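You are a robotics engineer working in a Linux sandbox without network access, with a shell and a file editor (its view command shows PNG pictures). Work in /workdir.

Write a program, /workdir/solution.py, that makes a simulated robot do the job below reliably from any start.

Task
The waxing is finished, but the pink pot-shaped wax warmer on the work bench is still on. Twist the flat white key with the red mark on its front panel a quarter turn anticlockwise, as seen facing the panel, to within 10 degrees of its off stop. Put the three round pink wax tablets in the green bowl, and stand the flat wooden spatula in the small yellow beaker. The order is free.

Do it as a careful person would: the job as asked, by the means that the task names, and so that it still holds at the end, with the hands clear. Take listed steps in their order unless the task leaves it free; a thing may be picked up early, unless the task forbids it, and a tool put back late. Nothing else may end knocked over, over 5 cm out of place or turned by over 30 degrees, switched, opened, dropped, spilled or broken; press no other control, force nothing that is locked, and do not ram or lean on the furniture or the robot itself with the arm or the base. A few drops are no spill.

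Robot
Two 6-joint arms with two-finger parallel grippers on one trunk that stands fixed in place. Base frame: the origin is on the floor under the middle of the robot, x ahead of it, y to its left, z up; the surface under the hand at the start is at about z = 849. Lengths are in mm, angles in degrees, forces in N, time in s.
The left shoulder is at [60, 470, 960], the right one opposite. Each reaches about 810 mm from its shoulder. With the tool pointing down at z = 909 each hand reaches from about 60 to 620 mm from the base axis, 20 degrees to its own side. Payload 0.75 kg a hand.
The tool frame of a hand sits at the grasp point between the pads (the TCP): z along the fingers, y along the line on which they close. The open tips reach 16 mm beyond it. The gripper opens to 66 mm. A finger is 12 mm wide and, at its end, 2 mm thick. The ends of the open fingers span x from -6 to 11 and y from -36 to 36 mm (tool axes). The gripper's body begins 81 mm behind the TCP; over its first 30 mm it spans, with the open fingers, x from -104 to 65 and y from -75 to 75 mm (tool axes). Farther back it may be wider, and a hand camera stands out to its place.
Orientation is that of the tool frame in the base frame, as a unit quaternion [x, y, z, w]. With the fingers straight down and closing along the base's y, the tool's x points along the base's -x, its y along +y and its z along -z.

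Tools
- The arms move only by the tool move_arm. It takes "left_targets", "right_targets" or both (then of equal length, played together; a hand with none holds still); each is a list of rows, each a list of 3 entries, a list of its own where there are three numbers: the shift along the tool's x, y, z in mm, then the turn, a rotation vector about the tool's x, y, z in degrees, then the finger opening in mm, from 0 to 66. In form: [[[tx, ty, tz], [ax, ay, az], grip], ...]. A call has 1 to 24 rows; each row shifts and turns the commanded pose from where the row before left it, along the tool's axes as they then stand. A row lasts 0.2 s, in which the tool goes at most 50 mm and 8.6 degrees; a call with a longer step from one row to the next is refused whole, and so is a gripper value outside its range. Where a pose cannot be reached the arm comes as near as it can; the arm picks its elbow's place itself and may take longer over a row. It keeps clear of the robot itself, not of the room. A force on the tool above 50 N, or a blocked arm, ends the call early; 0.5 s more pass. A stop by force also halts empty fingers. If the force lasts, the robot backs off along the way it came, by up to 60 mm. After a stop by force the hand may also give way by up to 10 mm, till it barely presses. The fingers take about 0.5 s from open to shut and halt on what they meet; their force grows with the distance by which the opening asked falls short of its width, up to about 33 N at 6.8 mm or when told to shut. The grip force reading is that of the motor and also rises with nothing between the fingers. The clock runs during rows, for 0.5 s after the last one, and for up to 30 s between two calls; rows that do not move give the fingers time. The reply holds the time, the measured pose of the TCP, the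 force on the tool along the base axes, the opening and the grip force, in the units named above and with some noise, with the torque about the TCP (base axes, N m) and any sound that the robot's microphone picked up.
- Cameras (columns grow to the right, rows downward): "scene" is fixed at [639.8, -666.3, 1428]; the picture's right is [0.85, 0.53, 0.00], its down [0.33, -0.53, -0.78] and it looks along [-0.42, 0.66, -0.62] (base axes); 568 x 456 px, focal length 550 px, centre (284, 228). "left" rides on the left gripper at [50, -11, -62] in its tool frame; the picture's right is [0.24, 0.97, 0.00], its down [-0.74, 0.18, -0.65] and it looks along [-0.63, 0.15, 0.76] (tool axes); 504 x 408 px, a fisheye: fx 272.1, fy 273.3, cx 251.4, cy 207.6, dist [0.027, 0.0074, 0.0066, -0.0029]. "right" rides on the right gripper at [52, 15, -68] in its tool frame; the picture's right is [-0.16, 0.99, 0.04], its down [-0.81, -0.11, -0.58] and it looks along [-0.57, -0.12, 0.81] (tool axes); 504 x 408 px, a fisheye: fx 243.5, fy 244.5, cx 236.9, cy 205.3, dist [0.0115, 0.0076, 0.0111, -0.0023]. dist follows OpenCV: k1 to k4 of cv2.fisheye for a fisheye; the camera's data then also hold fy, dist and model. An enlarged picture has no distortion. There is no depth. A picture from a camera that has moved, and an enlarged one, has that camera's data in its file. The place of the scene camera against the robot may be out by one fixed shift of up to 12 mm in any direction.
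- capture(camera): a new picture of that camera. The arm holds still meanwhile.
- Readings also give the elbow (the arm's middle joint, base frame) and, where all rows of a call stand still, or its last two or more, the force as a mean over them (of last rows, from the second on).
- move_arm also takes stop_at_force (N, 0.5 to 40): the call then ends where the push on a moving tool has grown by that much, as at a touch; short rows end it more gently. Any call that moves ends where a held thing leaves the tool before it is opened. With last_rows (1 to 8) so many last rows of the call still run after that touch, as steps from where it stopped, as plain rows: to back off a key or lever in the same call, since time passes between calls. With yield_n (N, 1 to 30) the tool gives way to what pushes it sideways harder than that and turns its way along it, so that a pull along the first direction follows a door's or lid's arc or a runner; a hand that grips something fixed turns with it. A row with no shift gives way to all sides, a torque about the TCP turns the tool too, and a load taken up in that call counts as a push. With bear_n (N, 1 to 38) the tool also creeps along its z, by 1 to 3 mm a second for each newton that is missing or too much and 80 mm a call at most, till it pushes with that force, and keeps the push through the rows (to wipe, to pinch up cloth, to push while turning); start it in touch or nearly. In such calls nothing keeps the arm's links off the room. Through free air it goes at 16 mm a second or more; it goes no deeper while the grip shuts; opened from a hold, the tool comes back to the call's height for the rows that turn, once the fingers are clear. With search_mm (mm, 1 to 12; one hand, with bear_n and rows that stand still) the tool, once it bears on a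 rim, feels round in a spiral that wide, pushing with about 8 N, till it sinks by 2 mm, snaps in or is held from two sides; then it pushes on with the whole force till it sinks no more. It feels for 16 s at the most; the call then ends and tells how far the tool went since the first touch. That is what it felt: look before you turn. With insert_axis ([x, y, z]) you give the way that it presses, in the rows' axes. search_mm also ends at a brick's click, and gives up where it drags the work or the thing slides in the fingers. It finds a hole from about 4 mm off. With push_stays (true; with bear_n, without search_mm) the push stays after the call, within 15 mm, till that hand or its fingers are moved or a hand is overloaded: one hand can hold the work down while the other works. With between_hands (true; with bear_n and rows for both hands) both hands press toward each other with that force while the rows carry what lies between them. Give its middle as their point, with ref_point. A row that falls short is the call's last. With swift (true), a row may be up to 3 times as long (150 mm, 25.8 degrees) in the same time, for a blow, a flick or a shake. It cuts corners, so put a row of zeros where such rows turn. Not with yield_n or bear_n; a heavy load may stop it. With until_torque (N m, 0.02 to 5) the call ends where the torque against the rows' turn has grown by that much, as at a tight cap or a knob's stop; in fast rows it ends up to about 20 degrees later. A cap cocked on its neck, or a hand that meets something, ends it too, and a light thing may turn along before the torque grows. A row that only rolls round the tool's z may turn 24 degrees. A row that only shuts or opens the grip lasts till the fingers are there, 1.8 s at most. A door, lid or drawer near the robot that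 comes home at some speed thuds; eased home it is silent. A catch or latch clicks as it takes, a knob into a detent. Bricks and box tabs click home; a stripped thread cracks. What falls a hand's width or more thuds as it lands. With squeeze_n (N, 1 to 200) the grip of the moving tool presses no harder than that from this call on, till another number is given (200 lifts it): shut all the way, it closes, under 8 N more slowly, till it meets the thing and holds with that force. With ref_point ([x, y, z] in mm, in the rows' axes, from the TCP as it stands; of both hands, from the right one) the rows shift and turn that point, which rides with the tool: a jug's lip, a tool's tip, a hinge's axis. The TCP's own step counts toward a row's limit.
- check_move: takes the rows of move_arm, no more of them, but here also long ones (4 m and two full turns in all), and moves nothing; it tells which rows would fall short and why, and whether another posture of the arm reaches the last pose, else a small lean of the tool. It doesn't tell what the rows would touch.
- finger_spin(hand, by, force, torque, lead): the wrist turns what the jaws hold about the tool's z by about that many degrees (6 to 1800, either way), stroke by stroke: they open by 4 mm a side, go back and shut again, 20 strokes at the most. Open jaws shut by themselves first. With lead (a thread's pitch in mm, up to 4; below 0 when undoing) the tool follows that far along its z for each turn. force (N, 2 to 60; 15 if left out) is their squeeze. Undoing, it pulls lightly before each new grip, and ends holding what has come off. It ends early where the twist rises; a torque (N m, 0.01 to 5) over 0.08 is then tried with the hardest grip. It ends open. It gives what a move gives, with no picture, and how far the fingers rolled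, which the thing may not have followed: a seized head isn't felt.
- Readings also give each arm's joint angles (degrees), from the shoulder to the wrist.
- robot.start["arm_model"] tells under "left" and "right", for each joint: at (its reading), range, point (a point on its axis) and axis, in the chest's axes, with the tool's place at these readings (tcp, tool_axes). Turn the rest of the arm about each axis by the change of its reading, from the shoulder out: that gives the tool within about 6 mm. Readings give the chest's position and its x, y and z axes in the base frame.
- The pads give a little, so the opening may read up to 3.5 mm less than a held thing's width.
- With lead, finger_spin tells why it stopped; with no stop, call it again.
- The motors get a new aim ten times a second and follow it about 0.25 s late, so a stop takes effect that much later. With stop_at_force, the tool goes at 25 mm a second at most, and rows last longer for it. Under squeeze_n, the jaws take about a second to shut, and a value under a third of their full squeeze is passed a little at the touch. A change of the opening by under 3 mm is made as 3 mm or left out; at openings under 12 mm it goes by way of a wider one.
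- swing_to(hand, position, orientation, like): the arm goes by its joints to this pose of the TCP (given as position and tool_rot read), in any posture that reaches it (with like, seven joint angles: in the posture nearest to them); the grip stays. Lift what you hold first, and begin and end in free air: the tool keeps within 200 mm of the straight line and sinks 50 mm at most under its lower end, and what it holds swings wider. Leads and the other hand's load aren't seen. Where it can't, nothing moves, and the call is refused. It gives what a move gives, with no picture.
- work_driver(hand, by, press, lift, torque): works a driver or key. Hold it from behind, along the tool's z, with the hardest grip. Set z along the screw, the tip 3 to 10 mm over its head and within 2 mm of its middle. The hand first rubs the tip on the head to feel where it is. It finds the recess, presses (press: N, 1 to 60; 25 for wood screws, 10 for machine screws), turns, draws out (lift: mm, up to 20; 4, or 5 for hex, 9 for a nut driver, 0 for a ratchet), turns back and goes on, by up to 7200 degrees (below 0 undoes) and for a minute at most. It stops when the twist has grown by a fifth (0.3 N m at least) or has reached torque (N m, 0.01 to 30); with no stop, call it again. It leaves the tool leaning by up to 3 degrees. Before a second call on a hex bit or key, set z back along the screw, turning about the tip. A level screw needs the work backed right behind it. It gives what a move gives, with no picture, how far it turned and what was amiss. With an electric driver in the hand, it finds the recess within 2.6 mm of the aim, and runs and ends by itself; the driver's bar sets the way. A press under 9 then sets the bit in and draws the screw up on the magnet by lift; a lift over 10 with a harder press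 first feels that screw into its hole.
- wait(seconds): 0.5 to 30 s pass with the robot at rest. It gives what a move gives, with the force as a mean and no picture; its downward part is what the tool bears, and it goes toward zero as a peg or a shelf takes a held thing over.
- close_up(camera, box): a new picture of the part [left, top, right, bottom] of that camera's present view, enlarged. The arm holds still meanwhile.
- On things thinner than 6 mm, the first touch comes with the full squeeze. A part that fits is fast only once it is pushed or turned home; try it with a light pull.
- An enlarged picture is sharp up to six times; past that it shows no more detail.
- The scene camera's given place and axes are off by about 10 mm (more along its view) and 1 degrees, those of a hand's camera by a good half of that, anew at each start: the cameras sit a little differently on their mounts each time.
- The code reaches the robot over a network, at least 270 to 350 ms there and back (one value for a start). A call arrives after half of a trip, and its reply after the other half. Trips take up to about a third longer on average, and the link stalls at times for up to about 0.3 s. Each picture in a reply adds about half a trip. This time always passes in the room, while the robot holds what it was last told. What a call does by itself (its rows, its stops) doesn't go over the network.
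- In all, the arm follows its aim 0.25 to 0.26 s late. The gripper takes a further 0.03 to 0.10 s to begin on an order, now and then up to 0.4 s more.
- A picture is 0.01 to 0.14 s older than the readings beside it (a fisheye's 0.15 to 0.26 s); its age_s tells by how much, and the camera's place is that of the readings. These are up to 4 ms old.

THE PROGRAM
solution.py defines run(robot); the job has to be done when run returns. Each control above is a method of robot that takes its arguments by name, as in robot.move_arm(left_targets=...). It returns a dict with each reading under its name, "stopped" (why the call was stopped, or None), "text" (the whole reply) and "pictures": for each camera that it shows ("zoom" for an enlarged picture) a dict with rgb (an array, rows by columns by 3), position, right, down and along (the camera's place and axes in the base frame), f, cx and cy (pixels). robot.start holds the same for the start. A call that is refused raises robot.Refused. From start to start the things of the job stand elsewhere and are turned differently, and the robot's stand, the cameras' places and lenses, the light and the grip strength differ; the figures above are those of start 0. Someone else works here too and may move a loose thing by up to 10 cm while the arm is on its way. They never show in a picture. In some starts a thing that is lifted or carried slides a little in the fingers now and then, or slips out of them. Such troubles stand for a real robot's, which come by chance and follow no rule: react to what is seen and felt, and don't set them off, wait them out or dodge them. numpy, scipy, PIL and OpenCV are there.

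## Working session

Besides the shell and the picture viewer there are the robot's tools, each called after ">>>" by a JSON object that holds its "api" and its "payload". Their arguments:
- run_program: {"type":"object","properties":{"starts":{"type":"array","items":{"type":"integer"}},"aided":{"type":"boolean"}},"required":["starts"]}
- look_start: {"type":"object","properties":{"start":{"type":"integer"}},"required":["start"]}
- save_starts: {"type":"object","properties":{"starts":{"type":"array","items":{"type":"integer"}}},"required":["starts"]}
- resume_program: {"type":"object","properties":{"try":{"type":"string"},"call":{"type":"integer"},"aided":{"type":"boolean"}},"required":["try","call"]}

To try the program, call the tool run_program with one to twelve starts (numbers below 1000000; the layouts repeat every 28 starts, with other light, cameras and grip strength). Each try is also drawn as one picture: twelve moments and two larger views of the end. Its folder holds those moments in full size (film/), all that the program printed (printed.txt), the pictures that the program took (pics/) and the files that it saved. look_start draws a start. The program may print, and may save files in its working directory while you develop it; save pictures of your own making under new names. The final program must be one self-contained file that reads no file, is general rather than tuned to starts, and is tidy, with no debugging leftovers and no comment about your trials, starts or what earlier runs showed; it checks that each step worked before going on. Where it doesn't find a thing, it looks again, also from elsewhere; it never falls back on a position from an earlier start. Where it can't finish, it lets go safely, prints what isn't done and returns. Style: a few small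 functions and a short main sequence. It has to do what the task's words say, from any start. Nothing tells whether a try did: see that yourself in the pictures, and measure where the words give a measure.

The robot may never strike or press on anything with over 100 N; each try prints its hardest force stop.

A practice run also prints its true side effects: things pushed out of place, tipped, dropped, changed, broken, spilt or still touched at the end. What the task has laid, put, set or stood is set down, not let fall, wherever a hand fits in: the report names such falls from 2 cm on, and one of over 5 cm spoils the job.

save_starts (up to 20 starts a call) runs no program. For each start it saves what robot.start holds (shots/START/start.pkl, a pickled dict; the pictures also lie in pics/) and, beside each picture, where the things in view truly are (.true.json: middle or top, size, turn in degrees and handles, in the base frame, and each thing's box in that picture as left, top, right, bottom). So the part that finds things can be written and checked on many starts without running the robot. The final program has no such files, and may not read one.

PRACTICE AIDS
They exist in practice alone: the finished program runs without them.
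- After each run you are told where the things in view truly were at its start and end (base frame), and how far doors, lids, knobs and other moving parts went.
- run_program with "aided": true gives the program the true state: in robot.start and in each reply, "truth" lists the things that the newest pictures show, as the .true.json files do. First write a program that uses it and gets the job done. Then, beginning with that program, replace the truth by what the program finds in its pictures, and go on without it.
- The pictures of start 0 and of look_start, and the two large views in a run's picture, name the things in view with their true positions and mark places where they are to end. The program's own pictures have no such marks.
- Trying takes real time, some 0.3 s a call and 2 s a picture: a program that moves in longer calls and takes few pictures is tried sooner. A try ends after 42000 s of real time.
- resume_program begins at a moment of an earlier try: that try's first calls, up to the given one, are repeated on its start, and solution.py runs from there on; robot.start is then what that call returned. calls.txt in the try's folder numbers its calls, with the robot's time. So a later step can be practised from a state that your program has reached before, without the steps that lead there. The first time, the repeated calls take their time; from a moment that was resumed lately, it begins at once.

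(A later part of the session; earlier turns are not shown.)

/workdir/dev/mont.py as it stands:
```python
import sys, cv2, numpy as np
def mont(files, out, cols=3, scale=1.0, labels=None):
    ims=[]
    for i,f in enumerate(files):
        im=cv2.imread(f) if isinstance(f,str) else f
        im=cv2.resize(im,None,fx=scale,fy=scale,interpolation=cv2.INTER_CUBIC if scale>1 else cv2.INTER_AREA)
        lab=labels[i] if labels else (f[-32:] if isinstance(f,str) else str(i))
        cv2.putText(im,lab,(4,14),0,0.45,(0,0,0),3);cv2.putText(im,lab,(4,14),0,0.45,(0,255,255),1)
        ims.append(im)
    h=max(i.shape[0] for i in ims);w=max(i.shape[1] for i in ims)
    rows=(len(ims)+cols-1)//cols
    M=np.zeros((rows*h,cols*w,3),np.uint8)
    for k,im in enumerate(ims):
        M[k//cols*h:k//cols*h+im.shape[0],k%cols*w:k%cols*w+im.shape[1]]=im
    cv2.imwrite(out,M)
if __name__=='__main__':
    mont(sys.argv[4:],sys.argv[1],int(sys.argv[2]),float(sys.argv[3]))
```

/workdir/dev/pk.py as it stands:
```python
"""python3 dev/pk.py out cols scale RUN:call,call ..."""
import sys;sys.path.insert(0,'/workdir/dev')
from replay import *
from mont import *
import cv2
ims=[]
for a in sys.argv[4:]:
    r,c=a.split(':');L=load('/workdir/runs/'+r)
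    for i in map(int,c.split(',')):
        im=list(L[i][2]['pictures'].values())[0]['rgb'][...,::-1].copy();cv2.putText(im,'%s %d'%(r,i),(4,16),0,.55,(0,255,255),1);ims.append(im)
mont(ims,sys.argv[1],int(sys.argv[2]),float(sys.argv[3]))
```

>>> {"api": "run_program", "payload": {"starts": [115,116,118,119,120,121,123,124]}}

```text
start 115: the program ran to its end; ended at 625 s after 337 calls; force stops 0; side effects: none; picture: runs/012_start115/film.png
truly, at the start (base frame, mm): wax warmer dial middle [593.0, -30.0, 894.0], turned to 90.0 degrees (shut 0.0, open 180.0); wax tablet middle [520.0, 80.0, 856.0], turned -90.0 degrees; mask bowl middle [393.0, 304.0, 877.0], turned -177.0 degrees; wax tablet middle [297.0, 69.0, 856.0], turned 11.0 degrees; wax tablet middle [460.0, 23.0, 856.0], turned -37.0 degrees; wooden spatula middle [396.0, -122.0, 851.0], turned 101.0 degrees; rinse beaker top [276.0, -223.0, 854.0], turned 161.0 degrees; rinse beaker middle [276.0, -223.0, 892.0], turned 161.0 degrees; lid middle [515.0, -228.0, 918.0], turned -145.0 degrees; bath salt jar middle [515.0, -228.0, 886.0], turned -145.0 degrees; comb middle [559.0, 234.0, 852.0], turned -93.0 degrees; face steamer switch middle [595.0, -218.0, 884.0], turned to -12.0 degrees (shut -12.0, open 12.0); uv steriliser start button middle [653.0, 125.0, 939.0], slid to -0.0 (shut 0.0, open 2.0); toothbrush middle [605.0, 213.0, 857.0], turned -98.0 degrees; steamer mask middle [677.0, -234.0, 1013.0], turned -95.0 degrees; nail tip holder middle [526.0, -391.0, 861.0], turned -95.0 degrees
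truly, at the end (base frame, mm): wax warmer dial middle [598.0, -28.0, 894.0], turned to 0.0 degrees (shut 0.0, open 180.0); wax tablet middle [411.0, 294.0, 870.0], turned -86.0 degrees; mask bowl middle [392.0, 304.0, 877.0], turned -177.0 degrees; wax tablet middle [372.0, 313.0, 870.0], turned 51.0 degrees; wax tablet middle [391.0, 303.0, 860.0], turned -15.0 degrees; wooden spatula middle [292.0, -232.0, 918.0], turned 149.0 degrees; rinse beaker top [276.0, -223.0, 854.0], turned 161.0 degrees; rinse beaker middle [276.0, -223.0, 892.0], turned 161.0 degrees; nail tip holder middle [526.0, -391.0, 861.0], turned -95.0 degrees; lid middle [515.0, -228.0, 918.0], turned -145.0 degrees; heated roller middle [500.0, -609.0, 879.0], turned -95.0 degrees; bath salt jar middle [515.0, -228.0, 886.0], turned -145.0 degrees; nail lamp start button middle [628.0, -431.0, 943.0], slid to -0.0 (shut 0.0, open 2.0); scaled tap aerator middle [606.0, 446.0, 856.0], turned -95.0 degrees; mouth guard middle [605.0, 385.0, 856.0], turned -95.0 degrees; ultrasonic cleaner start button middle [653.0, 406.0, 908.0], slid to -0.0 (shut 0.0, open 2.0)
truly, parts that move: wax warmer dial turns from 0 (shut) to 180 (open) degrees: 90 at the start, -0 to 90 on the way, 0 at the end; face steamer switch turns from -12 (shut) to 12 (open) degrees: -12 at the start, -12 to -12 on the way, -12 at the end; uv steriliser start button slides from 0 (shut) to 2 (open) mm: -0 at the start, -0 to -0 on the way, -0 at the end; ultrasonic cleaner start button slides from 0 (shut) to 2 (open) mm: -0 at the start, -0 to -0 on the way, -0 at the end; nail lamp start button slides from 0 (shut) to 2 (open) mm: -0 at the start, -0 to -0 on the way, -0 at the end; uv steriliser lid turns from 0 (shut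) to 105 (open) degrees: -0 at the start, -0 to -0 on the way, -0 at the end
Setback: the left arm was stopped: stopped in row 15 (left hand): the held thing left the tool; the commanded pose is now the measured one
Setback: the wax tablet has slipped out of the left hand
Setback: the wax tablet has slipped out of the left hand
Setback: the spatula has slipped out of the right hand

start 116: the program ran to its end; ended at 370 s after 210 calls; force stops 0; side effects: none; picture: runs/012_start116/film.png
truly, at the start (base frame, mm): 
truly, at the end (base frame, mm): wax warmer dial middle [547.0, 31.0, 891.0], turned to 0.0 degrees (shut 0.0, open 180.0); wax tablet middle [321.0, 271.0, 858.0], turned -113.0 degrees; mask bowl middle [323.0, 272.0, 875.0], turned 28.0 degrees; wax tablet middle [304.0, 284.0, 867.0], turned 62.0 degrees; wax tablet middle [339.0, 258.0, 867.0], turned -70.0 degrees; wooden spatula middle [359.0, -243.0, 915.0], turned -18.0 degrees; rinse beaker top [342.0, -237.0, 851.0], turned -1.0 degrees; rinse beaker middle [342.0, -237.0, 890.0], turned -1.0 degrees; nail tip holder middle [456.0, -354.0, 859.0], turned -72.0 degrees; lid middle [483.0, -234.0, 916.0], turned -131.0 degrees; heated roller middle [497.0, -555.0, 876.0], turned -90.0 degrees; ultrasonic cleaner start button middle [562.0, 470.0, 905.0], slid to -0.0 (shut 0.0, open 2.0); mouth guard middle [516.0, 445.0, 853.0], turned -90.0 degrees; heated roller middle [497.0, -605.0, 876.0], turned -90.0 degrees; scaled tap aerator middle [511.0, 505.0, 854.0], turned -90.0 degrees; bath salt jar middle [483.0, -234.0, 884.0], turned -131.0 degrees
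truly, parts that move: wax warmer dial turns from 0 (shut) to 180 (open) degrees: 90 at the start, 0 to 90 on the way, 0 at the end; nail lamp start button slides from 0 (shut) to 2 (open) mm: -0 at the start, -0 to -0 on the way, -0 at the end; uv steriliser start button slides from 0 (shut) to 2 (open) mm: -0 at the start, -0 to -0 on the way, -0 at the end; ultrasonic cleaner start button slides from 0 (shut) to 2 (open) mm: -0 at the start, -0 to -0 on the way, -0 at the end; face steamer switch turns from -12 (shut) to 12 (open) degrees: -12 at the start, -12 to -12 on the way, -12 at the end

start 118: the program ran to its end; ended at 512 s after 283 calls; force stops 0; side effects: none; picture: runs/012_start118/film.png
truly, at the start (base frame, mm): wax warmer dial middle [534.0, 37.0, 902.0], turned to 90.0 degrees (shut 0.0, open 180.0); wax tablet middle [238.0, 164.0, 865.0], turned -114.0 degrees; mask bowl middle [277.0, 322.0, 886.0], turned -113.0 degrees; wax tablet middle [370.0, 20.0, 865.0], turned 33.0 degrees; wax tablet middle [459.0, 91.0, 865.0], turned 18.0 degrees; wooden spatula middle [313.0, -106.0, 860.0], turned 40.0 degrees; rinse beaker top [414.0, -241.0, 862.0], turned 12.0 degrees; rinse beaker middle [414.0, -241.0, 901.0], turned 12.0 degrees; lid middle [508.0, -219.0, 927.0], turned -105.0 degrees; bath salt jar middle [508.0, -219.0, 895.0], turned -105.0 degrees; face steamer switch middle [557.0, -149.0, 893.0], turned to -12.0 degrees (shut -12.0, open 12.0); uv steriliser start button middle [576.0, 198.0, 948.0], slid to -0.0 (shut 0.0, open 2.0); comb middle [480.0, 288.0, 860.0], turned -87.0 degrees; steamer mask middle [640.0, -156.0, 1022.0], turned -89.0 degrees; nail tip holder middle [491.0, -329.0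, 869.0], turned -96.0 degrees; toothbrush middle [522.0, 292.0, 866.0], turned -91.0 degrees
truly, at the end (base frame, mm): wax warmer dial middle [540.0, 40.0, 902.0], turned to 0.0 degrees (shut 0.0, open 180.0); wax tablet middle [295.0, 310.0, 878.0], turned -101.0 degrees; mask bowl middle [277.0, 322.0, 886.0], turned -113.0 degrees; wax tablet middle [259.0, 334.0, 879.0], turned 51.0 degrees; wax tablet middle [276.0, 321.0, 869.0], turned 29.0 degrees; wooden spatula middle [427.0, -253.0, 927.0], turned 137.0 degrees; rinse beaker middle [414.0, -241.0, 901.0], turned 12.0 degrees; mouth guard middle [499.0, 452.0, 864.0], turned -89.0 degrees; ultrasonic cleaner start button middle [544.0, 477.0, 916.0], slid to -0.0 (shut 0.0, open 2.0); scaled tap aerator middle [493.0, 511.0, 865.0], turned -89.0 degrees; heated roller middle [507.0, -548.0, 887.0], turned -89.0 degrees; nail tip holder middle [491.0, -329.0, 869.0], turned -96.0 degrees; comb middle [480.0, 288.0, 860.0], turned -87.0 degrees; lid middle [508.0, -219.0, 927.0], turned -105.0 degrees; heated roller middle [508.0, -598.0, 887.0], turned -89.0 degrees; nail lamp start button middle [614.0, -357.0, 952.0], slid to -0.0 (shut 0.0, open 2.0)
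truly, parts that move: wax warmer dial turns from 0 (shut) to 180 (open) degrees: 90 at the start, -0 to 90.2 on the way, 0 at the end; face steamer switch turns from -12 (shut) to 12 (open) degrees: -12 at the start, -12 to -12 on the way, -12 at the end; uv steriliser start button slides from 0 (shut) to 2 (open) mm: -0 at the start, -0 to -0 on the way, -0 at the end; ultrasonic cleaner start button slides from 0 (shut) to 2 (open) mm: -0 at the start, -0 to -0 on the way, -0 at the end; nail lamp start button slides from 0 (shut) to 2 (open) mm: -0 at the start, -0 to -0 on the way, -0 at the end; uv steriliser lid turns from 0 (shut) to 105 (open) degrees: -0 at the start, -0 to -0 on the way, -0 at the end
Setback: the wax tablet is not where it was seen
Setback: the spatula has slipped out of the right hand

start 119: the program ran to its end; ended at 740 s after 389 calls; force stops 0; side effects: none; picture: runs/012_start119/film.png
truly, at the start (base frame, mm): wax warmer dial middle [576.0, -20.0, 887.0], turned to 90.0 degrees (shut 0.0, open 180.0); wax tablet middle [330.0, 104.0, 849.0], turned -108.0 degrees; mask bowl middle [317.0, 214.0, 870.0], turned -8.0 degrees; wax tablet middle [299.0, -10.0, 849.0], turned 114.0 degrees; wax tablet middle [412.0, -19.0, 849.0], turned 19.0 degrees; wooden spatula middle [335.0, -281.0, 844.0], turned 39.0 degrees; rinse beaker top [445.0, -136.0, 847.0], turned -135.0 degrees; rinse beaker middle [445.0, -136.0, 885.0], turned -135.0 degrees; lid middle [516.0, -267.0, 911.0], turned -75.0 degrees; bath salt jar middle [516.0, -267.0, 879.0], turned -75.0 degrees; face steamer switch middle [582.0, -208.0, 877.0], turned to -12.0 degrees (shut -12.0, open 12.0); steamer mask middle [663.0,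 -222.0, 1006.0], turned -94.0 degrees; nail tip holder middle [488.0, -403.0, 854.0], turned -50.0 degrees; comb middle [538.0, 245.0, 845.0], turned -88.0 degrees; uv steriliser start button middle [631.0, 136.0, 932.0], slid to -0.0 (shut 0.0, open 2.0); toothbrush middle [585.0, 229.0, 850.0], turned -96.0 degrees
truly, at the end (base frame, mm): wax warmer dial middle [588.0, -17.0, 887.0], turned to 0.0 degrees (shut 0.0, open 180.0); wax tablet middle [318.0, 211.0, 853.0], turned -85.0 degrees; mask bowl middle [317.0, 214.0, 870.0], turned -8.0 degrees; wax tablet middle [331.0, 199.0, 865.0], turned 131.0 degrees; wax tablet middle [301.0, 227.0, 862.0], turned 31.0 degrees; wooden spatula middle [438.0, -120.0, 911.0], turned -67.0 degrees; rinse beaker top [445.0, -136.0, 847.0], turned -135.0 degrees; nail tip holder middle [488.0, -403.0, 854.0], turned -50.0 degrees; lid middle [516.0, -267.0, 911.0], turned -75.0 degrees; heated roller middle [495.0, -601.0, 872.0], turned -94.0 degrees; bath salt jar middle [516.0, -267.0, 879.0], turned -75.0 degrees; heated roller middle [491.0, -651.0, 872.0], turned -94.0 degrees; nail lamp start button middle [619.0, -420.0, 936.0], slid to -0.0 (shut 0.0, open 2.0); scaled tap aerator middle [577.0, 456.0, 849.0], turned -94.0 degrees; mouth guard middle [578.0, 395.0, 849.0], turned -94.0 degrees; ultrasonic cleaner start button middle [625.0, 417.0, 901.0], slid to -0.0 (shut 0.0, open 2.0)
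truly, parts that move: wax warmer dial turns from 0 (shut) to 180 (open) degrees: 90 at the start, -0 to 90.2 on the way, 0 at the end; face steamer switch turns from -12 (shut) to 12 (open) degrees: -12 at the start, -12 to -12 on the way, -12 at the end; uv steriliser start button slides from 0 (shut) to 2 (open) mm: -0 at the start, -0 to -0 on the way, -0 at the end; nail lamp start button slides from 0 (shut) to 2 (open) mm: -0 at the start, -0 to -0 on the way, -0 at the end; ultrasonic cleaner start button slides from 0 (shut) to 2 (open) mm: -0 at the start, -0 to -0 on the way, -0 at the end; uv steriliser lid turns from 0 (shut) to 105 (open) degrees: -0 at the start, -0 to -0 on the way, -0 at the end
Setback: the spatula does not show in the beaker
Setback: no spatula is in sight
Setback: no spatula is in sight
Setback: no spatula is in sight
Setback: no spatula is in sight
Setback: no spatula is in sight
Setback: no spatula is in sight
Setback: no spatula is in sight
Not done: stand the spatula in the beaker.

start 120: the program ran to its end; ended at 435 s after 245 calls; force stops 0; side effects: none; picture: runs/012_start120/film.png
truly, at the start (base frame, mm): wax warmer dial middle [579.0, -6.0, 890.0], turned to 90.0 degrees (shut 0.0, open 180.0); wax tablet middle [497.0, 218.0, 852.0], turned 22.0 degrees; mask bowl middle [351.0, 360.0, 874.0], turned -57.0 degrees; wax tablet middle [304.0, 49.0, 852.0], turned -115.0 degrees; wax tablet middle [465.0, -3.0, 852.0], turned -89.0 degrees; wooden spatula middle [310.0, -221.0, 847.0], turned -85.0 degrees; rinse beaker top [370.0, -371.0, 850.0], turned 61.0 degrees; lid middle [532.0, -239.0, 914.0], turned -86.0 degrees; rinse beaker middle [370.0, -371.0, 888.0], turned 61.0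 degrees; bath salt jar middle [532.0, -239.0, 882.0], turned -86.0 degrees; comb middle [549.0, 243.0, 848.0], turned 88.0 degrees; face steamer switch middle [587.0, -194.0, 880.0], turned to -12.0 degrees (shut -12.0, open 12.0); uv steriliser start button middle [633.0, 151.0, 935.0], slid to -0.0 (shut 0.0, open 2.0); nail tip holder middle [489.0, -340.0, 857.0], turned -105.0 degrees; toothbrush middle [586.0, 244.0, 853.0], turned -94.0 degrees; steamer mask middle [669.0, -207.0, 1009.0], turned -94.0 degrees
truly, at the end (base frame, mm): wax warmer dial middle [587.0, -2.0, 890.0], turned to 0.0 degrees (shut 0.0, open 180.0); wax tablet middle [331.0, 366.0, 865.0], turned 45.0 degrees; mask bowl middle [351.0, 360.0, 874.0], turned -57.0 degrees; wax tablet middle [353.0, 359.0, 856.0], turned -75.0 degrees; wax tablet middle [371.0, 353.0, 869.0], turned -61.0 degrees; wooden spatula middle [380.0, -386.0, 914.0], turned 121.0 degrees; rinse beaker top [370.0, -372.0, 850.0], turned 61.0 degrees; rinse beaker middle [370.0, -372.0, 888.0], turned 61.0 degrees; nail tip holder middle [489.0, -340.0, 857.0], turned -105.0 degrees; heated roller middle [505.0, -587.0, 875.0], turned -94.0 degrees; lid middle [532.0, -239.0, 914.0], turned -86.0 degrees; heated roller middle [502.0, -637.0, 875.0], turned -94.0 degrees; nail lamp start button middle [626.0, -405.0, 939.0], slid to -0.0 (shut 0.0, open 2.0); mouth guard middle [577.0, 410.0, 852.0], turned -94.0 degrees; bath salt jar middle [532.0, -239.0, 882.0], turned -86.0 degrees; ultrasonic cleaner start button middle [624.0, 432.0, 904.0], slid to -0.0 (shut 0.0, open 2.0)
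truly, parts that move: wax warmer dial turns from 0 (shut) to 180 (open) degrees: 90 at the start, -0 to 90 on the way, 0 at the end; face steamer switch turns from -12 (shut) to 12 (open) degrees: -12 at the start, -12 to -12 on the way, -12 at the end; uv steriliser start button slides from 0 (shut) to 2 (open) mm: -0 at the start, -0 to -0 on the way, -0 at the end; nail lamp start button slides from 0 (shut) to 2 (open) mm: -0 at the start, -0 to -0 on the way, -0 at the end; ultrasonic cleaner start button slides from 0 (shut) to 2 (open) mm: -0 at the start, -0 to -0 on the way, -0 at the end; uv steriliser lid turns from 0 (shut) to 105 (open) degrees: -0 at the start, -0 to -0 on the way, -0 at the end; ultrasonic cleaner lid turns from 0 (shut) to 105 (open) degrees: -0 at the start, -0 to -0 on the way, -0 at the end
Setback: the wax tablet is not where it was seen

start 121: the program ran to its end; ended at 485 s after 258 calls; force stops 0; side effects: none; picture: runs/012_start121/film.png
truly, at the start (base frame, mm): wax warmer dial middle [545.0, 42.0, 895.0], turned to 90.0 degrees (shut 0.0, open 180.0); wax tablet middle [456.0, 69.0, 857.0], turned -39.0 degrees; mask bowl middle [313.0, 318.0, 879.0], turned 100.0 degrees; wax tablet middle [232.0, 181.0, 857.0], turned 63.0 degrees; wax tablet middle [386.0, 175.0, 857.0], turned -122.0 degrees; wooden spatula middle [436.0, -60.0, 852.0], turned 22.0 degrees; rinse beaker top [432.0, -220.0, 855.0], turned -46.0 degrees; rinse beaker middle [432.0, -220.0, 894.0], turned -46.0 degrees; uv steriliser start button middle [582.0, 204.0, 940.0], slid to -0.0 (shut 0.0, open 2.0); comb middle [483.0, 283.0, 853.0], turned -83.0 degrees; toothbrush middle [520.0, 307.0, 858.0], turned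 -89.0 degrees; lid middle [529.0, -224.0, 919.0], turned -87.0 degrees; bath salt jar middle [529.0, -224.0, 887.0], turned -87.0 degrees; face steamer switch middle [573.0, -144.0, 885.0], turned to -12.0 degrees (shut -12.0, open 12.0); uv steriliser middle [637.0, 282.0, 893.0], turned -87.0 degrees; uv steriliser lid middle [660.0, 283.0, 942.0], turned to -0.0 degrees (shut 0.0, open 105.0)
truly, at the end (base frame, mm): wax warmer dial middle [534.0, 62.0, 895.0], turned to 0.0 degrees (shut 0.0, open 180.0); wax tablet middle [295.0, 328.0, 870.0], turned 0.0 degrees; mask bowl middle [313.0, 318.0, 879.0], turned 100.0 degrees; wax tablet middle [329.0, 305.0, 874.0], turned 88.0 degrees; wax tablet middle [315.0, 315.0, 861.0], turned -111.0 degrees; wooden spatula middle [445.0, -232.0, 919.0], turned 138.0 degrees; rinse beaker top [432.0, -220.0, 855.0], turned -46.0 degrees; ultrasonic cleaner start button middle [543.0, 483.0, 909.0], slid to -0.0 (shut 0.0, open 2.0); mouth guard middle [499.0, 456.0, 857.0], turned -87.0 degrees; scaled tap aerator middle [491.0, 515.0, 857.0], turned -87.0 degrees; rinse beaker middle [432.0, -220.0, 894.0], turned -46.0 degrees; comb middle [483.0, 283.0, 853.0], turned -83.0 degrees; silver bracelet middle [488.0, 585.0, 856.0], turned -87.0 degrees; heated roller middle [534.0, -544.0, 880.0], turned -87.0 degrees; toothbrush middle [520.0, 307.0, 858.0], turned -89.0 degrees; nail tip holder middle [529.0, -324.0, 863.0], turned -87.0 degrees
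truly, parts that move: wax warmer dial turns from 0 (shut) to 180 (open) degrees: 90 at the start, 0 to 90.3 on the way, 0 at the end; uv steriliser start button slides from 0 (shut) to 2 (open) mm: -0 at the start, -0 to -0 on the way, -0 at the end; face steamer switch turns from -12 (shut) to 12 (open) degrees: -12 at the start, -12 to -12 on the way, -12 at the end; uv steriliser lid turns from 0 (shut) to 105 (open) degrees: -0 at the start, -0 to -0 on the way, -0 at the end; ultrasonic cleaner start button slides from 0 (shut) to 2 (open) mm: -0 at the start, -0 to -0 on the way, -0 at the end; ultrasonic cleaner lid turns from 0 (shut) to 105 (open) degrees: -0 at the start, -0 to -0 on the way, -0 at the end; nail lamp start button slides from 0 (shut) to 2 (open) mm: -0 at the start, -0 to -0 on the way, -0 at the end
Setback: the fingers have missed the wax tablet

start 123: the program ran to its end; ended at 537 s after 280 calls; force stops 0; side effects: none; picture: runs/012_start123/film.png
truly, at the start (base frame, mm): wax warmer dial middle [584.0, -15.0, 892.0], turned to 90.0 degrees (shut 0.0, open 180.0); wax tablet middle [498.0, 12.0, 854.0], turned 45.0 degrees; mask bowl middle [422.0, 174.0, 875.0], turned 169.0 degrees; wax tablet middle [323.0, -22.0, 854.0], turned -36.0 degrees; wax tablet middle [412.0, 56.0, 854.0], turned -45.0 degrees; wooden spatula middle [332.0, -191.0, 849.0], turned 107.0 degrees; rinse beaker middle [435.0, -131.0, 890.0], turned -85.0 degrees; lid middle [546.0, -272.0, 916.0], turned -131.0 degrees; bath salt jar middle [546.0, -272.0, 884.0], turned -131.0 degrees; comb middle [515.0, 239.0, 850.0], turned -84.0 degrees; face steamer switch middle [619.0, -200.0, 882.0], turned to -12.0 degrees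 (shut -12.0, open 12.0); uv steriliser start button middle [614.0, 148.0, 937.0], slid to -0.0 (shut 0.0, open 2.0); toothbrush middle [552.0, 230.0, 855.0], turned -83.0 degrees; steamer mask middle [702.0, -201.0, 1011.0], turned -85.0 degrees; face steamer middle [693.0, -202.0, 908.0], turned -85.0 degrees; nail tip holder middle [589.0, -414.0, 859.0], turned -63.0 degrees
truly, at the end (base frame, mm): wax warmer dial middle [591.0, -12.0, 892.0], turned to 0.0 degrees (shut 0.0, open 180.0); wax tablet middle [439.0, 161.0, 870.0], turned 52.0 degrees; mask bowl middle [422.0, 174.0, 875.0], turned 169.0 degrees; wax tablet middle [407.0, 187.0, 867.0], turned -49.0 degrees; wax tablet middle [424.0, 172.0, 858.0], turned -156.0 degrees; wooden spatula middle [448.0, -152.0, 916.0], turned 139.0 degrees; rinse beaker top [435.0, -140.0, 852.0], turned -84.0 degrees; scaled tap aerator middle [511.0, 456.0, 854.0], turned -85.0 degrees; ultrasonic cleaner start button middle [564.0, 425.0, 906.0], slid to -0.0 (shut 0.0, open 2.0); silver bracelet middle [505.0, 525.0, 853.0], turned -85.0 degrees; mouth guard middle [521.0, 396.0, 854.0], turned -85.0 degrees; lid middle [546.0, -272.0, 916.0], turned -131.0 degrees; ultrasonic cleaner lid middle [644.0, 477.0, 964.0], turned to -0.0 degrees (shut 0.0, open 105.0); bath salt jar middle [546.0, -272.0, 884.0], turned -131.0 degrees; comb middle [515.0, 239.0, 850.0], turned -84.0 degrees; rinse beaker middle [435.0, -140.0, 890.0], turned -84.0 degrees
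truly, parts that move: wax warmer dial turns from 0 (shut) to 180 (open) degrees: 90 at the start, -0 to 90.8 on the way, 0 at the end; face steamer switch turns from -12 (shut) to 12 (open) degrees: -12 at the start, -12 to -12 on the way, -12 at the end; uv steriliser start button slides from 0 (shut) to 2 (open) mm: -0 at the start, -0 to -0 on the way, -0 at the end; ultrasonic cleaner start button slides from 0 (shut) to 2 (open) mm: -0 at the start, -0 to -0 on the way, -0 at the end; ultrasonic cleaner lid turns from 0 (shut) to 105 (open) degrees: -0 at the start, -0 to -0 on the way, -0 at the end; uv steriliser lid turns from 0 (shut) to 105 (open) degrees: -0 at the start, -0 to -0 on the way, -0 at the end; nail lamp start button slides from 0 (shut) to 2 (open) mm: -0 at the start, -0 to -0 on the way, -0 at the end
Setback: the wax tablet is not where it was seen
Setback: the spatula is not where it was seen

start 124: the program ran to its end; ended at 974 s after 535 calls; force stops 0; side effects: none; picture: runs/012_start124/film.png
truly, at the start (base frame, mm): wax warmer dial middle [604.0, -6.0, 895.0], turned to 90.0 degrees (shut 0.0, open 180.0); wax tablet middle [497.0, 71.0, 858.0], turned -47.0 degrees; mask bowl middle [349.0, 268.0, 879.0], turned -17.0 degrees; wax tablet middle [322.0, 106.0, 858.0], turned 113.0 degrees; wax tablet middle [306.0, -111.0, 858.0], turned 160.0 degrees; wooden spatula middle [443.0, -288.0, 853.0], turned 33.0 degrees; rinse beaker top [534.0, -167.0, 855.0], turned 122.0 degrees; rinse beaker middle [534.0, -167.0, 894.0], turned 122.0 degrees; lid middle [577.0, -259.0, 920.0], turned -71.0 degrees; bath salt jar middle [577.0, -259.0, 888.0], turned -71.0 degrees; face steamer switch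 middle [644.0, -190.0, 886.0], turned to -12.0 degrees (shut -12.0, open 12.0); comb middle [527.0, 247.0, 853.0], turned 96.0 degrees; nail tip holder middle [573.0, -386.0, 862.0], turned -40.0 degrees; uv steriliser start button middle [630.0, 158.0, 941.0], slid to -0.0 (shut 0.0, open 2.0); steamer mask middle [726.0, -189.0, 1015.0], turned -84.0 degrees; toothbrush middle [567.0, 243.0, 859.0], turned -83.0 degrees
truly, at the end (base frame, mm): wax warmer dial middle [611.0, -4.0, 895.0], turned to 0.0 degrees (shut 0.0, open 180.0); wax tablet middle [367.0, 257.0, 874.0], turned -40.0 degrees; mask bowl middle [349.0, 268.0, 879.0], turned -17.0 degrees; wax tablet middle [350.0, 269.0, 862.0], turned 134.0 degrees; wax tablet middle [333.0, 282.0, 871.0], turned -113.0 degrees; wooden spatula middle [435.0, -297.0, 853.0], turned 32.0 degrees; rinse beaker top [534.0, -167.0, 855.0], turned 122.0 degrees; scaled tap aerator middle [519.0, 463.0, 858.0], turned -84.0 degrees; ultrasonic cleaner start button middle [573.0, 433.0, 909.0], slid to -0.0 (shut 0.0, open 2.0); silver bracelet middle [512.0, 532.0, 856.0], turned -84.0 degrees; mouth guard middle [531.0, 404.0, 857.0], turned -84.0 degrees; lid middle [577.0, -259.0, 920.0], turned -71.0 degrees; nail tip holder middle [573.0, -386.0, 862.0], turned -40.0 degrees; comb middle [527.0, 247.0, 853.0], turned 96.0 degrees; ultrasonic cleaner lid middle [651.0, 487.0, 968.0], turned to -0.0 degrees (shut 0.0, open 105.0); bath salt jar middle [577.0, -259.0, 888.0], turned -71.0 degrees
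truly, parts that move: wax warmer dial turns from 0 (shut) to 180 (open) degrees: 90 at the start, -0 to 90 on the way, 0 at the end; face steamer switch turns from -12 (shut) to 12 (open) degrees: -12 at the start, -12 to -12 on the way, -12 at the end; uv steriliser start button slides from 0 (shut) to 2 (open) mm: -0 at the start, -0 to -0 on the way, -0 at the end; ultrasonic cleaner start button slides from 0 (shut) to 2 (open) mm: -0 at the start, -0 to -0 on the way, -0 at the end; ultrasonic cleaner lid turns from 0 (shut) to 105 (open) degrees: -0 at the start, -0 to -0 on the way, -0 at the end; uv steriliser lid turns from 0 (shut) to 105 (open) degrees: -0 at the start, -0 to -0 on the way, -0 at the end; nail lamp start button slides from 0 (shut) to 2 (open) mm: -0 at the start, -0 to -0 on the way, -0 at the end
Setback: there is no way to get the hand there
Setback: there is no way to get the hand there
Setback: there is no way to get the hand there
Setback: there is no way to get the hand there
Setback: there is no way to get the hand there
Setback: there is no way to get the hand there
Setback: there is no way to get the hand there
Setback: there is no way to get the hand there
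Not done: stand the spatula in the beaker.
```

```bash
cd /workdir && f(){ grep -v "find [bs]\|find wax\|touch\|mark" | cut -c1-150; }; echo 124; sed -n '/stand_spatula/,$p' runs/012_start124/notes.txt | f | head -16; echo 121; grep -B14 "PRINT" runs/012_start121/notes.txt | cut -c1-150; sed -n '/switch_off/,/stand_spatula/p' runs/012_start121/notes.txt | f; echo 123;  grep "find beak" runs/012_start123/notes.txt | awk '$4>0.6'; sed -n '/switch_off/,/stand_spatula/p' runs/012_start123/notes.txt | f; grep -h "filling beaker" runs/012_*/notes.txt
```

```text
124
[168] stand_spatula
[168]    choose 15 right slack 27 gap 52 [ 22.4  16.6 111.8   6.3  38.5  -8.9] [ 17.3  11.5 -97.8]
[168]    choose 15 right slack 27 gap 52 [ 22.4  16.6 111.8   6.3  38.5  -8.9] [ 17.3  11.5 -97.8]
[171]    choose 15 right slack 26 gap 52 [ 22.2  16.4 112.1   6.2  38.4  -8.5] [ 17.4  11.3 -97.8]
[173]    lower [35] [ 0.3 -1.6 -0.9] [3.6, -0.3, 6.5]
[175]    choose 0 right slack 26 gap 52 [ 22.3  16.3 112.3   6.2  38.4  -8.7] [ 17.4  11.4 -97.8]
[179]    lower [20, 10, 4, 1] [1.3 1.  1.7] [-0.5  0.8 -0.3] [-0.6  0.8  0.2] [ 0.4  0.2 -0.3] [3.1, 2.8, 6.7]
[182]    width 17.0 30.8
[183]    lifted 17.0 31.0
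[183]    choose X
[183] PRINT Setback: there is no way to get the hand there
[183] draw_back
[184]    choose 1 right slack 26 gap 49 [ 21.4  14.5 114.4   6.5  38.1  -9.8] [ 17.4  11.4 -97.8]
[188]    lower [20, 6, 0] [ 0.3 -0.5 -0.1] [-0.6  0.4 -0.5] [0.9 0.3 1. ] [3.3, 1.9, 7.4]
[191] look_round
[217] stand_spatula
121
[116]    choose 0 left slack 40 gap 32 [-59.   18.3 108.7  -1.9  52.4   0.5] [   0.   -0. -100.]
[116]    choose 0 left slack 40 gap 32 [-59.   18.3 108.7  -1.9  52.4   0.5] [   0.   -0. -100.]
[119]    find bowl 0.72 [301.9 316.9 853. ] 0.0
[119]    find wax tablet 0.99 [230.7 187.2 853. ] 0.0
[119]    choose 0 left slack 40 gap 22 [-58.9  17.8 109.2  -1.9  52.2   0.5] [   0.   -0. -100.]
[121]    lower [35] [-0.9  0.3 -0.4] [1.1, -4.1, 6.3]
[123]    find bowl 0.35 [279.9 312.2 853. ] 0.0
[123]    find wax tablet 0.97 [230.8 187.5 853. ] 0.0
[123]    choose 0 left slack 40 gap 22 [-58.9  17.8 109.3  -1.9  52.2   0.5] [   0.   -0. -100.]
[127]    lower [20, 10, 4, 1] [0.3 0.  0. ] [ 1.  -1.4 -0.6] [-0.2 -0.3  0.5] [-0.6  0.2  1.5] [2.6, -4.6, 6.2]
[128]    touch 6 -6.0 [2.5, -4.4, 9.6]
[129]    touch 9 -6.2 [1.4, -2.8, 20.1]
[130]    touch 12 -6.2 [-1.4, 3.4, 27.5]
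[131]    width 49.8 12.9
[132] PRINT Setback: the fingers have missed the wax tablet
[190] switch_off
[190]    choose 364 right slack 0 gap 6 [ 60.2  76.5  20.1 -60.5  61.9 -17.5] [ 87.4   2.2 -48.5]
[199]    key [532.6  47.3 896.8] miss 0.1 angle 90.2 from guess [ 3.1 -5.7 -0.2]
[199]    choose 362 right slack 4 gap 6 [ 59.7  74.8  23.6 -61.3  60.6 -16.1] [ 87.4   2.2 -48.5]
[204]    near [ -3.5   1.5 -37.3] [  1.    0.1 -21.6] [ -0.2  -0.1 -11.9] [-0.4 -1.2 -4.8] [ 0.1 -0.  -1. ]
[205]    width 8.7 18.4
[206]   !! move_arm {'heard': 'click'}
[206]    roll [ 3.6 -2.8  3.4] [0.2 0.3 1.1] 13.2
[216]    key [521.6  67.8 895.4] miss 0.0 angle -0.5 from guess [-11.   20.5  -1.4]
[216] stand_spatula
123
[52]    find beaker 0.70 [ 433.2 -130.7  845.2] 0.0
[118]    find beaker 0.64 [ 434.1 -129.7  845.2] 0.0
[210]    find beaker 0.73 [ 431.3 -142.   845.2] 0.0
[241]    find beaker 0.64 [ 433.5 -138.4  845.2] 0.0
[245]    find beaker 0.75 [ 431.7 -143.4  845.2] 0.0
[260]    find beaker 1.00 [ 432.9 -139.9  845.2] 0.0
[279]    find beaker 0.91 [ 432.7 -139.9  845.2] 0.0
[180] switch_off
[180]    choose 336 right slack 15 gap 5 [ 54.   64.1  47.6 -73.6  49.7  -3.1] [ 90.6   2.7 -42.3]
[189]    key [569.2 -13.3 887.9] miss 0.2 angle 90.3 from guess [ 8.5 -1.2 -1.3]
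[189]    choose 349 right slack 14 gap 4 [ 53.2  65.1  45.8 -73.1  49.2  -4.4] [ 90.6   2.7 -42.3]
[194]    near [ -0.5  -2.3 -36.9] [  1.2   0.  -21.1] [ -0.4   1.1 -12.3] [-0.2 -1.8 -4. ] [ 1.7  1.3 -0.8]
[195]    width 8.8 18.1
[196]   !! move_arm {'heard': 'click'}
[196]    roll [-0.2 -1.5  1.5] [ 0.2 -0.2  2.3] 13.5
[206]    key [576.1  -9.3 886.6] miss 0.0 angle 0.1 from guess [ 6.9  4.  -1.3]
[206] stand_spatula
[336]    filling beaker 789 0
[209]    filling beaker 637 267
[282]    filling beaker 604 286
[207]    filling beaker 121 261
[244]    filling beaker 612 213
[257]    filling beaker 622 328
[279]    filling beaker 197 202
```

```bash
cd /workdir && grep -B5 PRINT runs/012_start115/notes.txt runs/012_start118/notes.txt -h | cut -c1-130;  sed -n '/stand_spatula/,/PRINT/p' runs/012_start119/notes.txt | head -24| grep -v touch | cut -c1-130
```

```text
[65]    touch 9 -1.5 [-2.7, 3.5, 10.0]
[66]    width 37.4 12.7
[67]    lifted 37.4 12.5
[67]    choose 0 left slack 33 gap 35 [-26.1  20.2 105.3   0.   48.1   0.9] [ 12.5  -6.1 -99. ]
[68]   !! move_arm {'stopped': 'stopped in row 15 (left hand): the held thing left the tool; the commanded pose is now the measure
[68] PRINT Setback: the left arm was stopped: stopped in row 15 (left hand): the held thing left the tool; the commanded pose is n
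[68] draw_back
[68]    choose 2 left slack 21 gap 37 [-47.6  58.1  42.7  -0.   72.8   1.1] [  9.3 -10.3 -99. ]
[69] PRINT Setback: the wax tablet has slipped out of the left hand
--
[134]    choose 0 left slack 22 gap 22 [-40.   57.2  45.8   0.   62.7   1. ] [ 21.1 -17.8 -96.1]
[138]    lower [20, 10, 4, 1] [-0.7 -1.   0.9] [-0.3 -0.8 -0.1] [-0.4 -0.7 -0.4] [-0.   0.2  0.6] [3.6, -3.9, 6.0]
[139]    touch 6 -0.3 [9.5, -8.7, 14.5]
[140]    width 37.3 16.2
[141]   !! move_arm {'stopped': 'stopped in row 5 (left hand): the held thing left the tool; the commanded pose is now the measure
[141] PRINT Setback: the wax tablet has slipped out of the left hand
--
[268]    touch 6 -0.1 [5.8, 3.0, 17.7]
[269]    width 16.8 33.1
[270]    lifted 18.0 0.1
[270]    choose 24 right slack 21 gap 110 [ 75.5  14.7 109.6 -60.8  83.5 120.3] [ 78.  -39.5 -48.5]
[271]   !! move_arm {'stopped': 'stopped in row 1 (right hand): the held thing left the tool; the commanded pose is now the measur
[271] PRINT Setback: the spatula has slipped out of the right hand
--
[52]    find wax tablet 0.38 [ 486.8 -361.   859. ] 0.0
[52] stow_tablets
[52]    choose 16 left slack 27 gap 18 [-43.   51.7  53.1  -1.6  69.7  33.1] [  3.8 -13.4 -99. ]
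[52]    choose 16 left slack 27 gap 18 [-43.   51.7  53.1  -1.6  69.7  33.1] [  3.8 -13.4 -99. ]
[55]    find wax tablet 0.00 [427.2  56.  859. ] 0.0
[55] PRINT Setback: the wax tablet is not where it was seen
--
[212]    touch 6 -1.0 [1.1, 0.2, 10.8]
[213]    width 16.8 28.1
[214]    lifted 16.8 28.6
[214]    choose 25 right slack 20 gap 35 [ 55.1  26.9  90.1 -62.5  80.6 114.7] [ 65.1 -58.4 -48.5]
[215]   !! move_arm {'stopped': 'stopped in row 10 (right hand): the held thing left the tool; the commanded pose is now the measu
[215] PRINT Setback: the spatula has slipped out of the right hand
[170] stand_spatula
[170]    choose 15 right slack 24 gap 66 [ 36.9   6.8 127.9  -8.3  36.   -4.5] [ 16.1  13.2 -97.8]
[170]    choose 15 right slack 24 gap 66 [ 36.9   6.8 127.9  -8.3  36.   -4.5] [ 16.1  13.2 -97.8]
[173]    find beaker 0.54 [ 371.7 -190.1  843.9] 0.0
[173]    find spatula 1.00 [ 342.5 -271.6  843.9] 39.5
[173]    choose 15 right slack 24 gap 66 [ 36.7   6.6 128.1  -8.1  36.   -5.1] [ 16.   13.2 -97.8]
[175]    lower [35] [-0.6  0.5  0.1] [1.6, 0.7, 7.3]
[177]    find beaker 0.41 [ 442.9 -135.   843.9] 0.0
[177]    find spatula 1.00 [ 343.5 -272.4  843.9] 39.3
[177]    choose 0 right slack 24 gap 66 [ 36.5   6.7 128.   -8.1  36.   -5.2] [ 16.1  13.2 -97.8]
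[181]    lower [20, 10, 4, 1] [1.3 1.5 1.6] [ 0.  -1.2 -0.5] [-0.2  0.7  0.5] [-1.7  0.6 -0. ] [2.1, 0.8, 12.8]
[183]    width 16.8 33.2
[184]    lifted 16.8 32.9
[184]    choose 64 right slack 8 gap 13 [29.3 45.3 61.3 45.  82.5 78.9] [-36.   72.5 -58.8]
[188]    find beaker 0.83 [ 452.  -125.   843.9] 0.0
[194]    lower [0, -12, -45] [ 0.1 -0.9 -2.4] [ 1.7 -0.3  4.5] [ 0.9 -0.8 -0. ] [4.2, 1.6, 6.4]
[198]    lower [25, 10, 3, 0] [-2.4  3.8 -0.6] [ 0.1 -0.  -0.1] [-0.5 -0.7  0.8] [-0.9 -0.5 -1.9] [8.1, 4.4, 7.3]
[200]    inside 2 0
[207]    find beaker 0.87 [ 452.6 -126.6  843.9] 0.0
[207]    filling beaker 121 261
[207] PRINT Setback: the spatula does not show in the beaker
[233] stand_spatula
[233] PRINT Setback: no spatula is in sight
```

```bash
cd /workdir && python3 dev/pk.py view/k.png 4 0.75 012_start121:119,123,207,213 012_start119:188,200,207 012_start123:279 012_start124:171 012_start115:336 012_start116:209 012_start123:197
```

```text
(no output)
```

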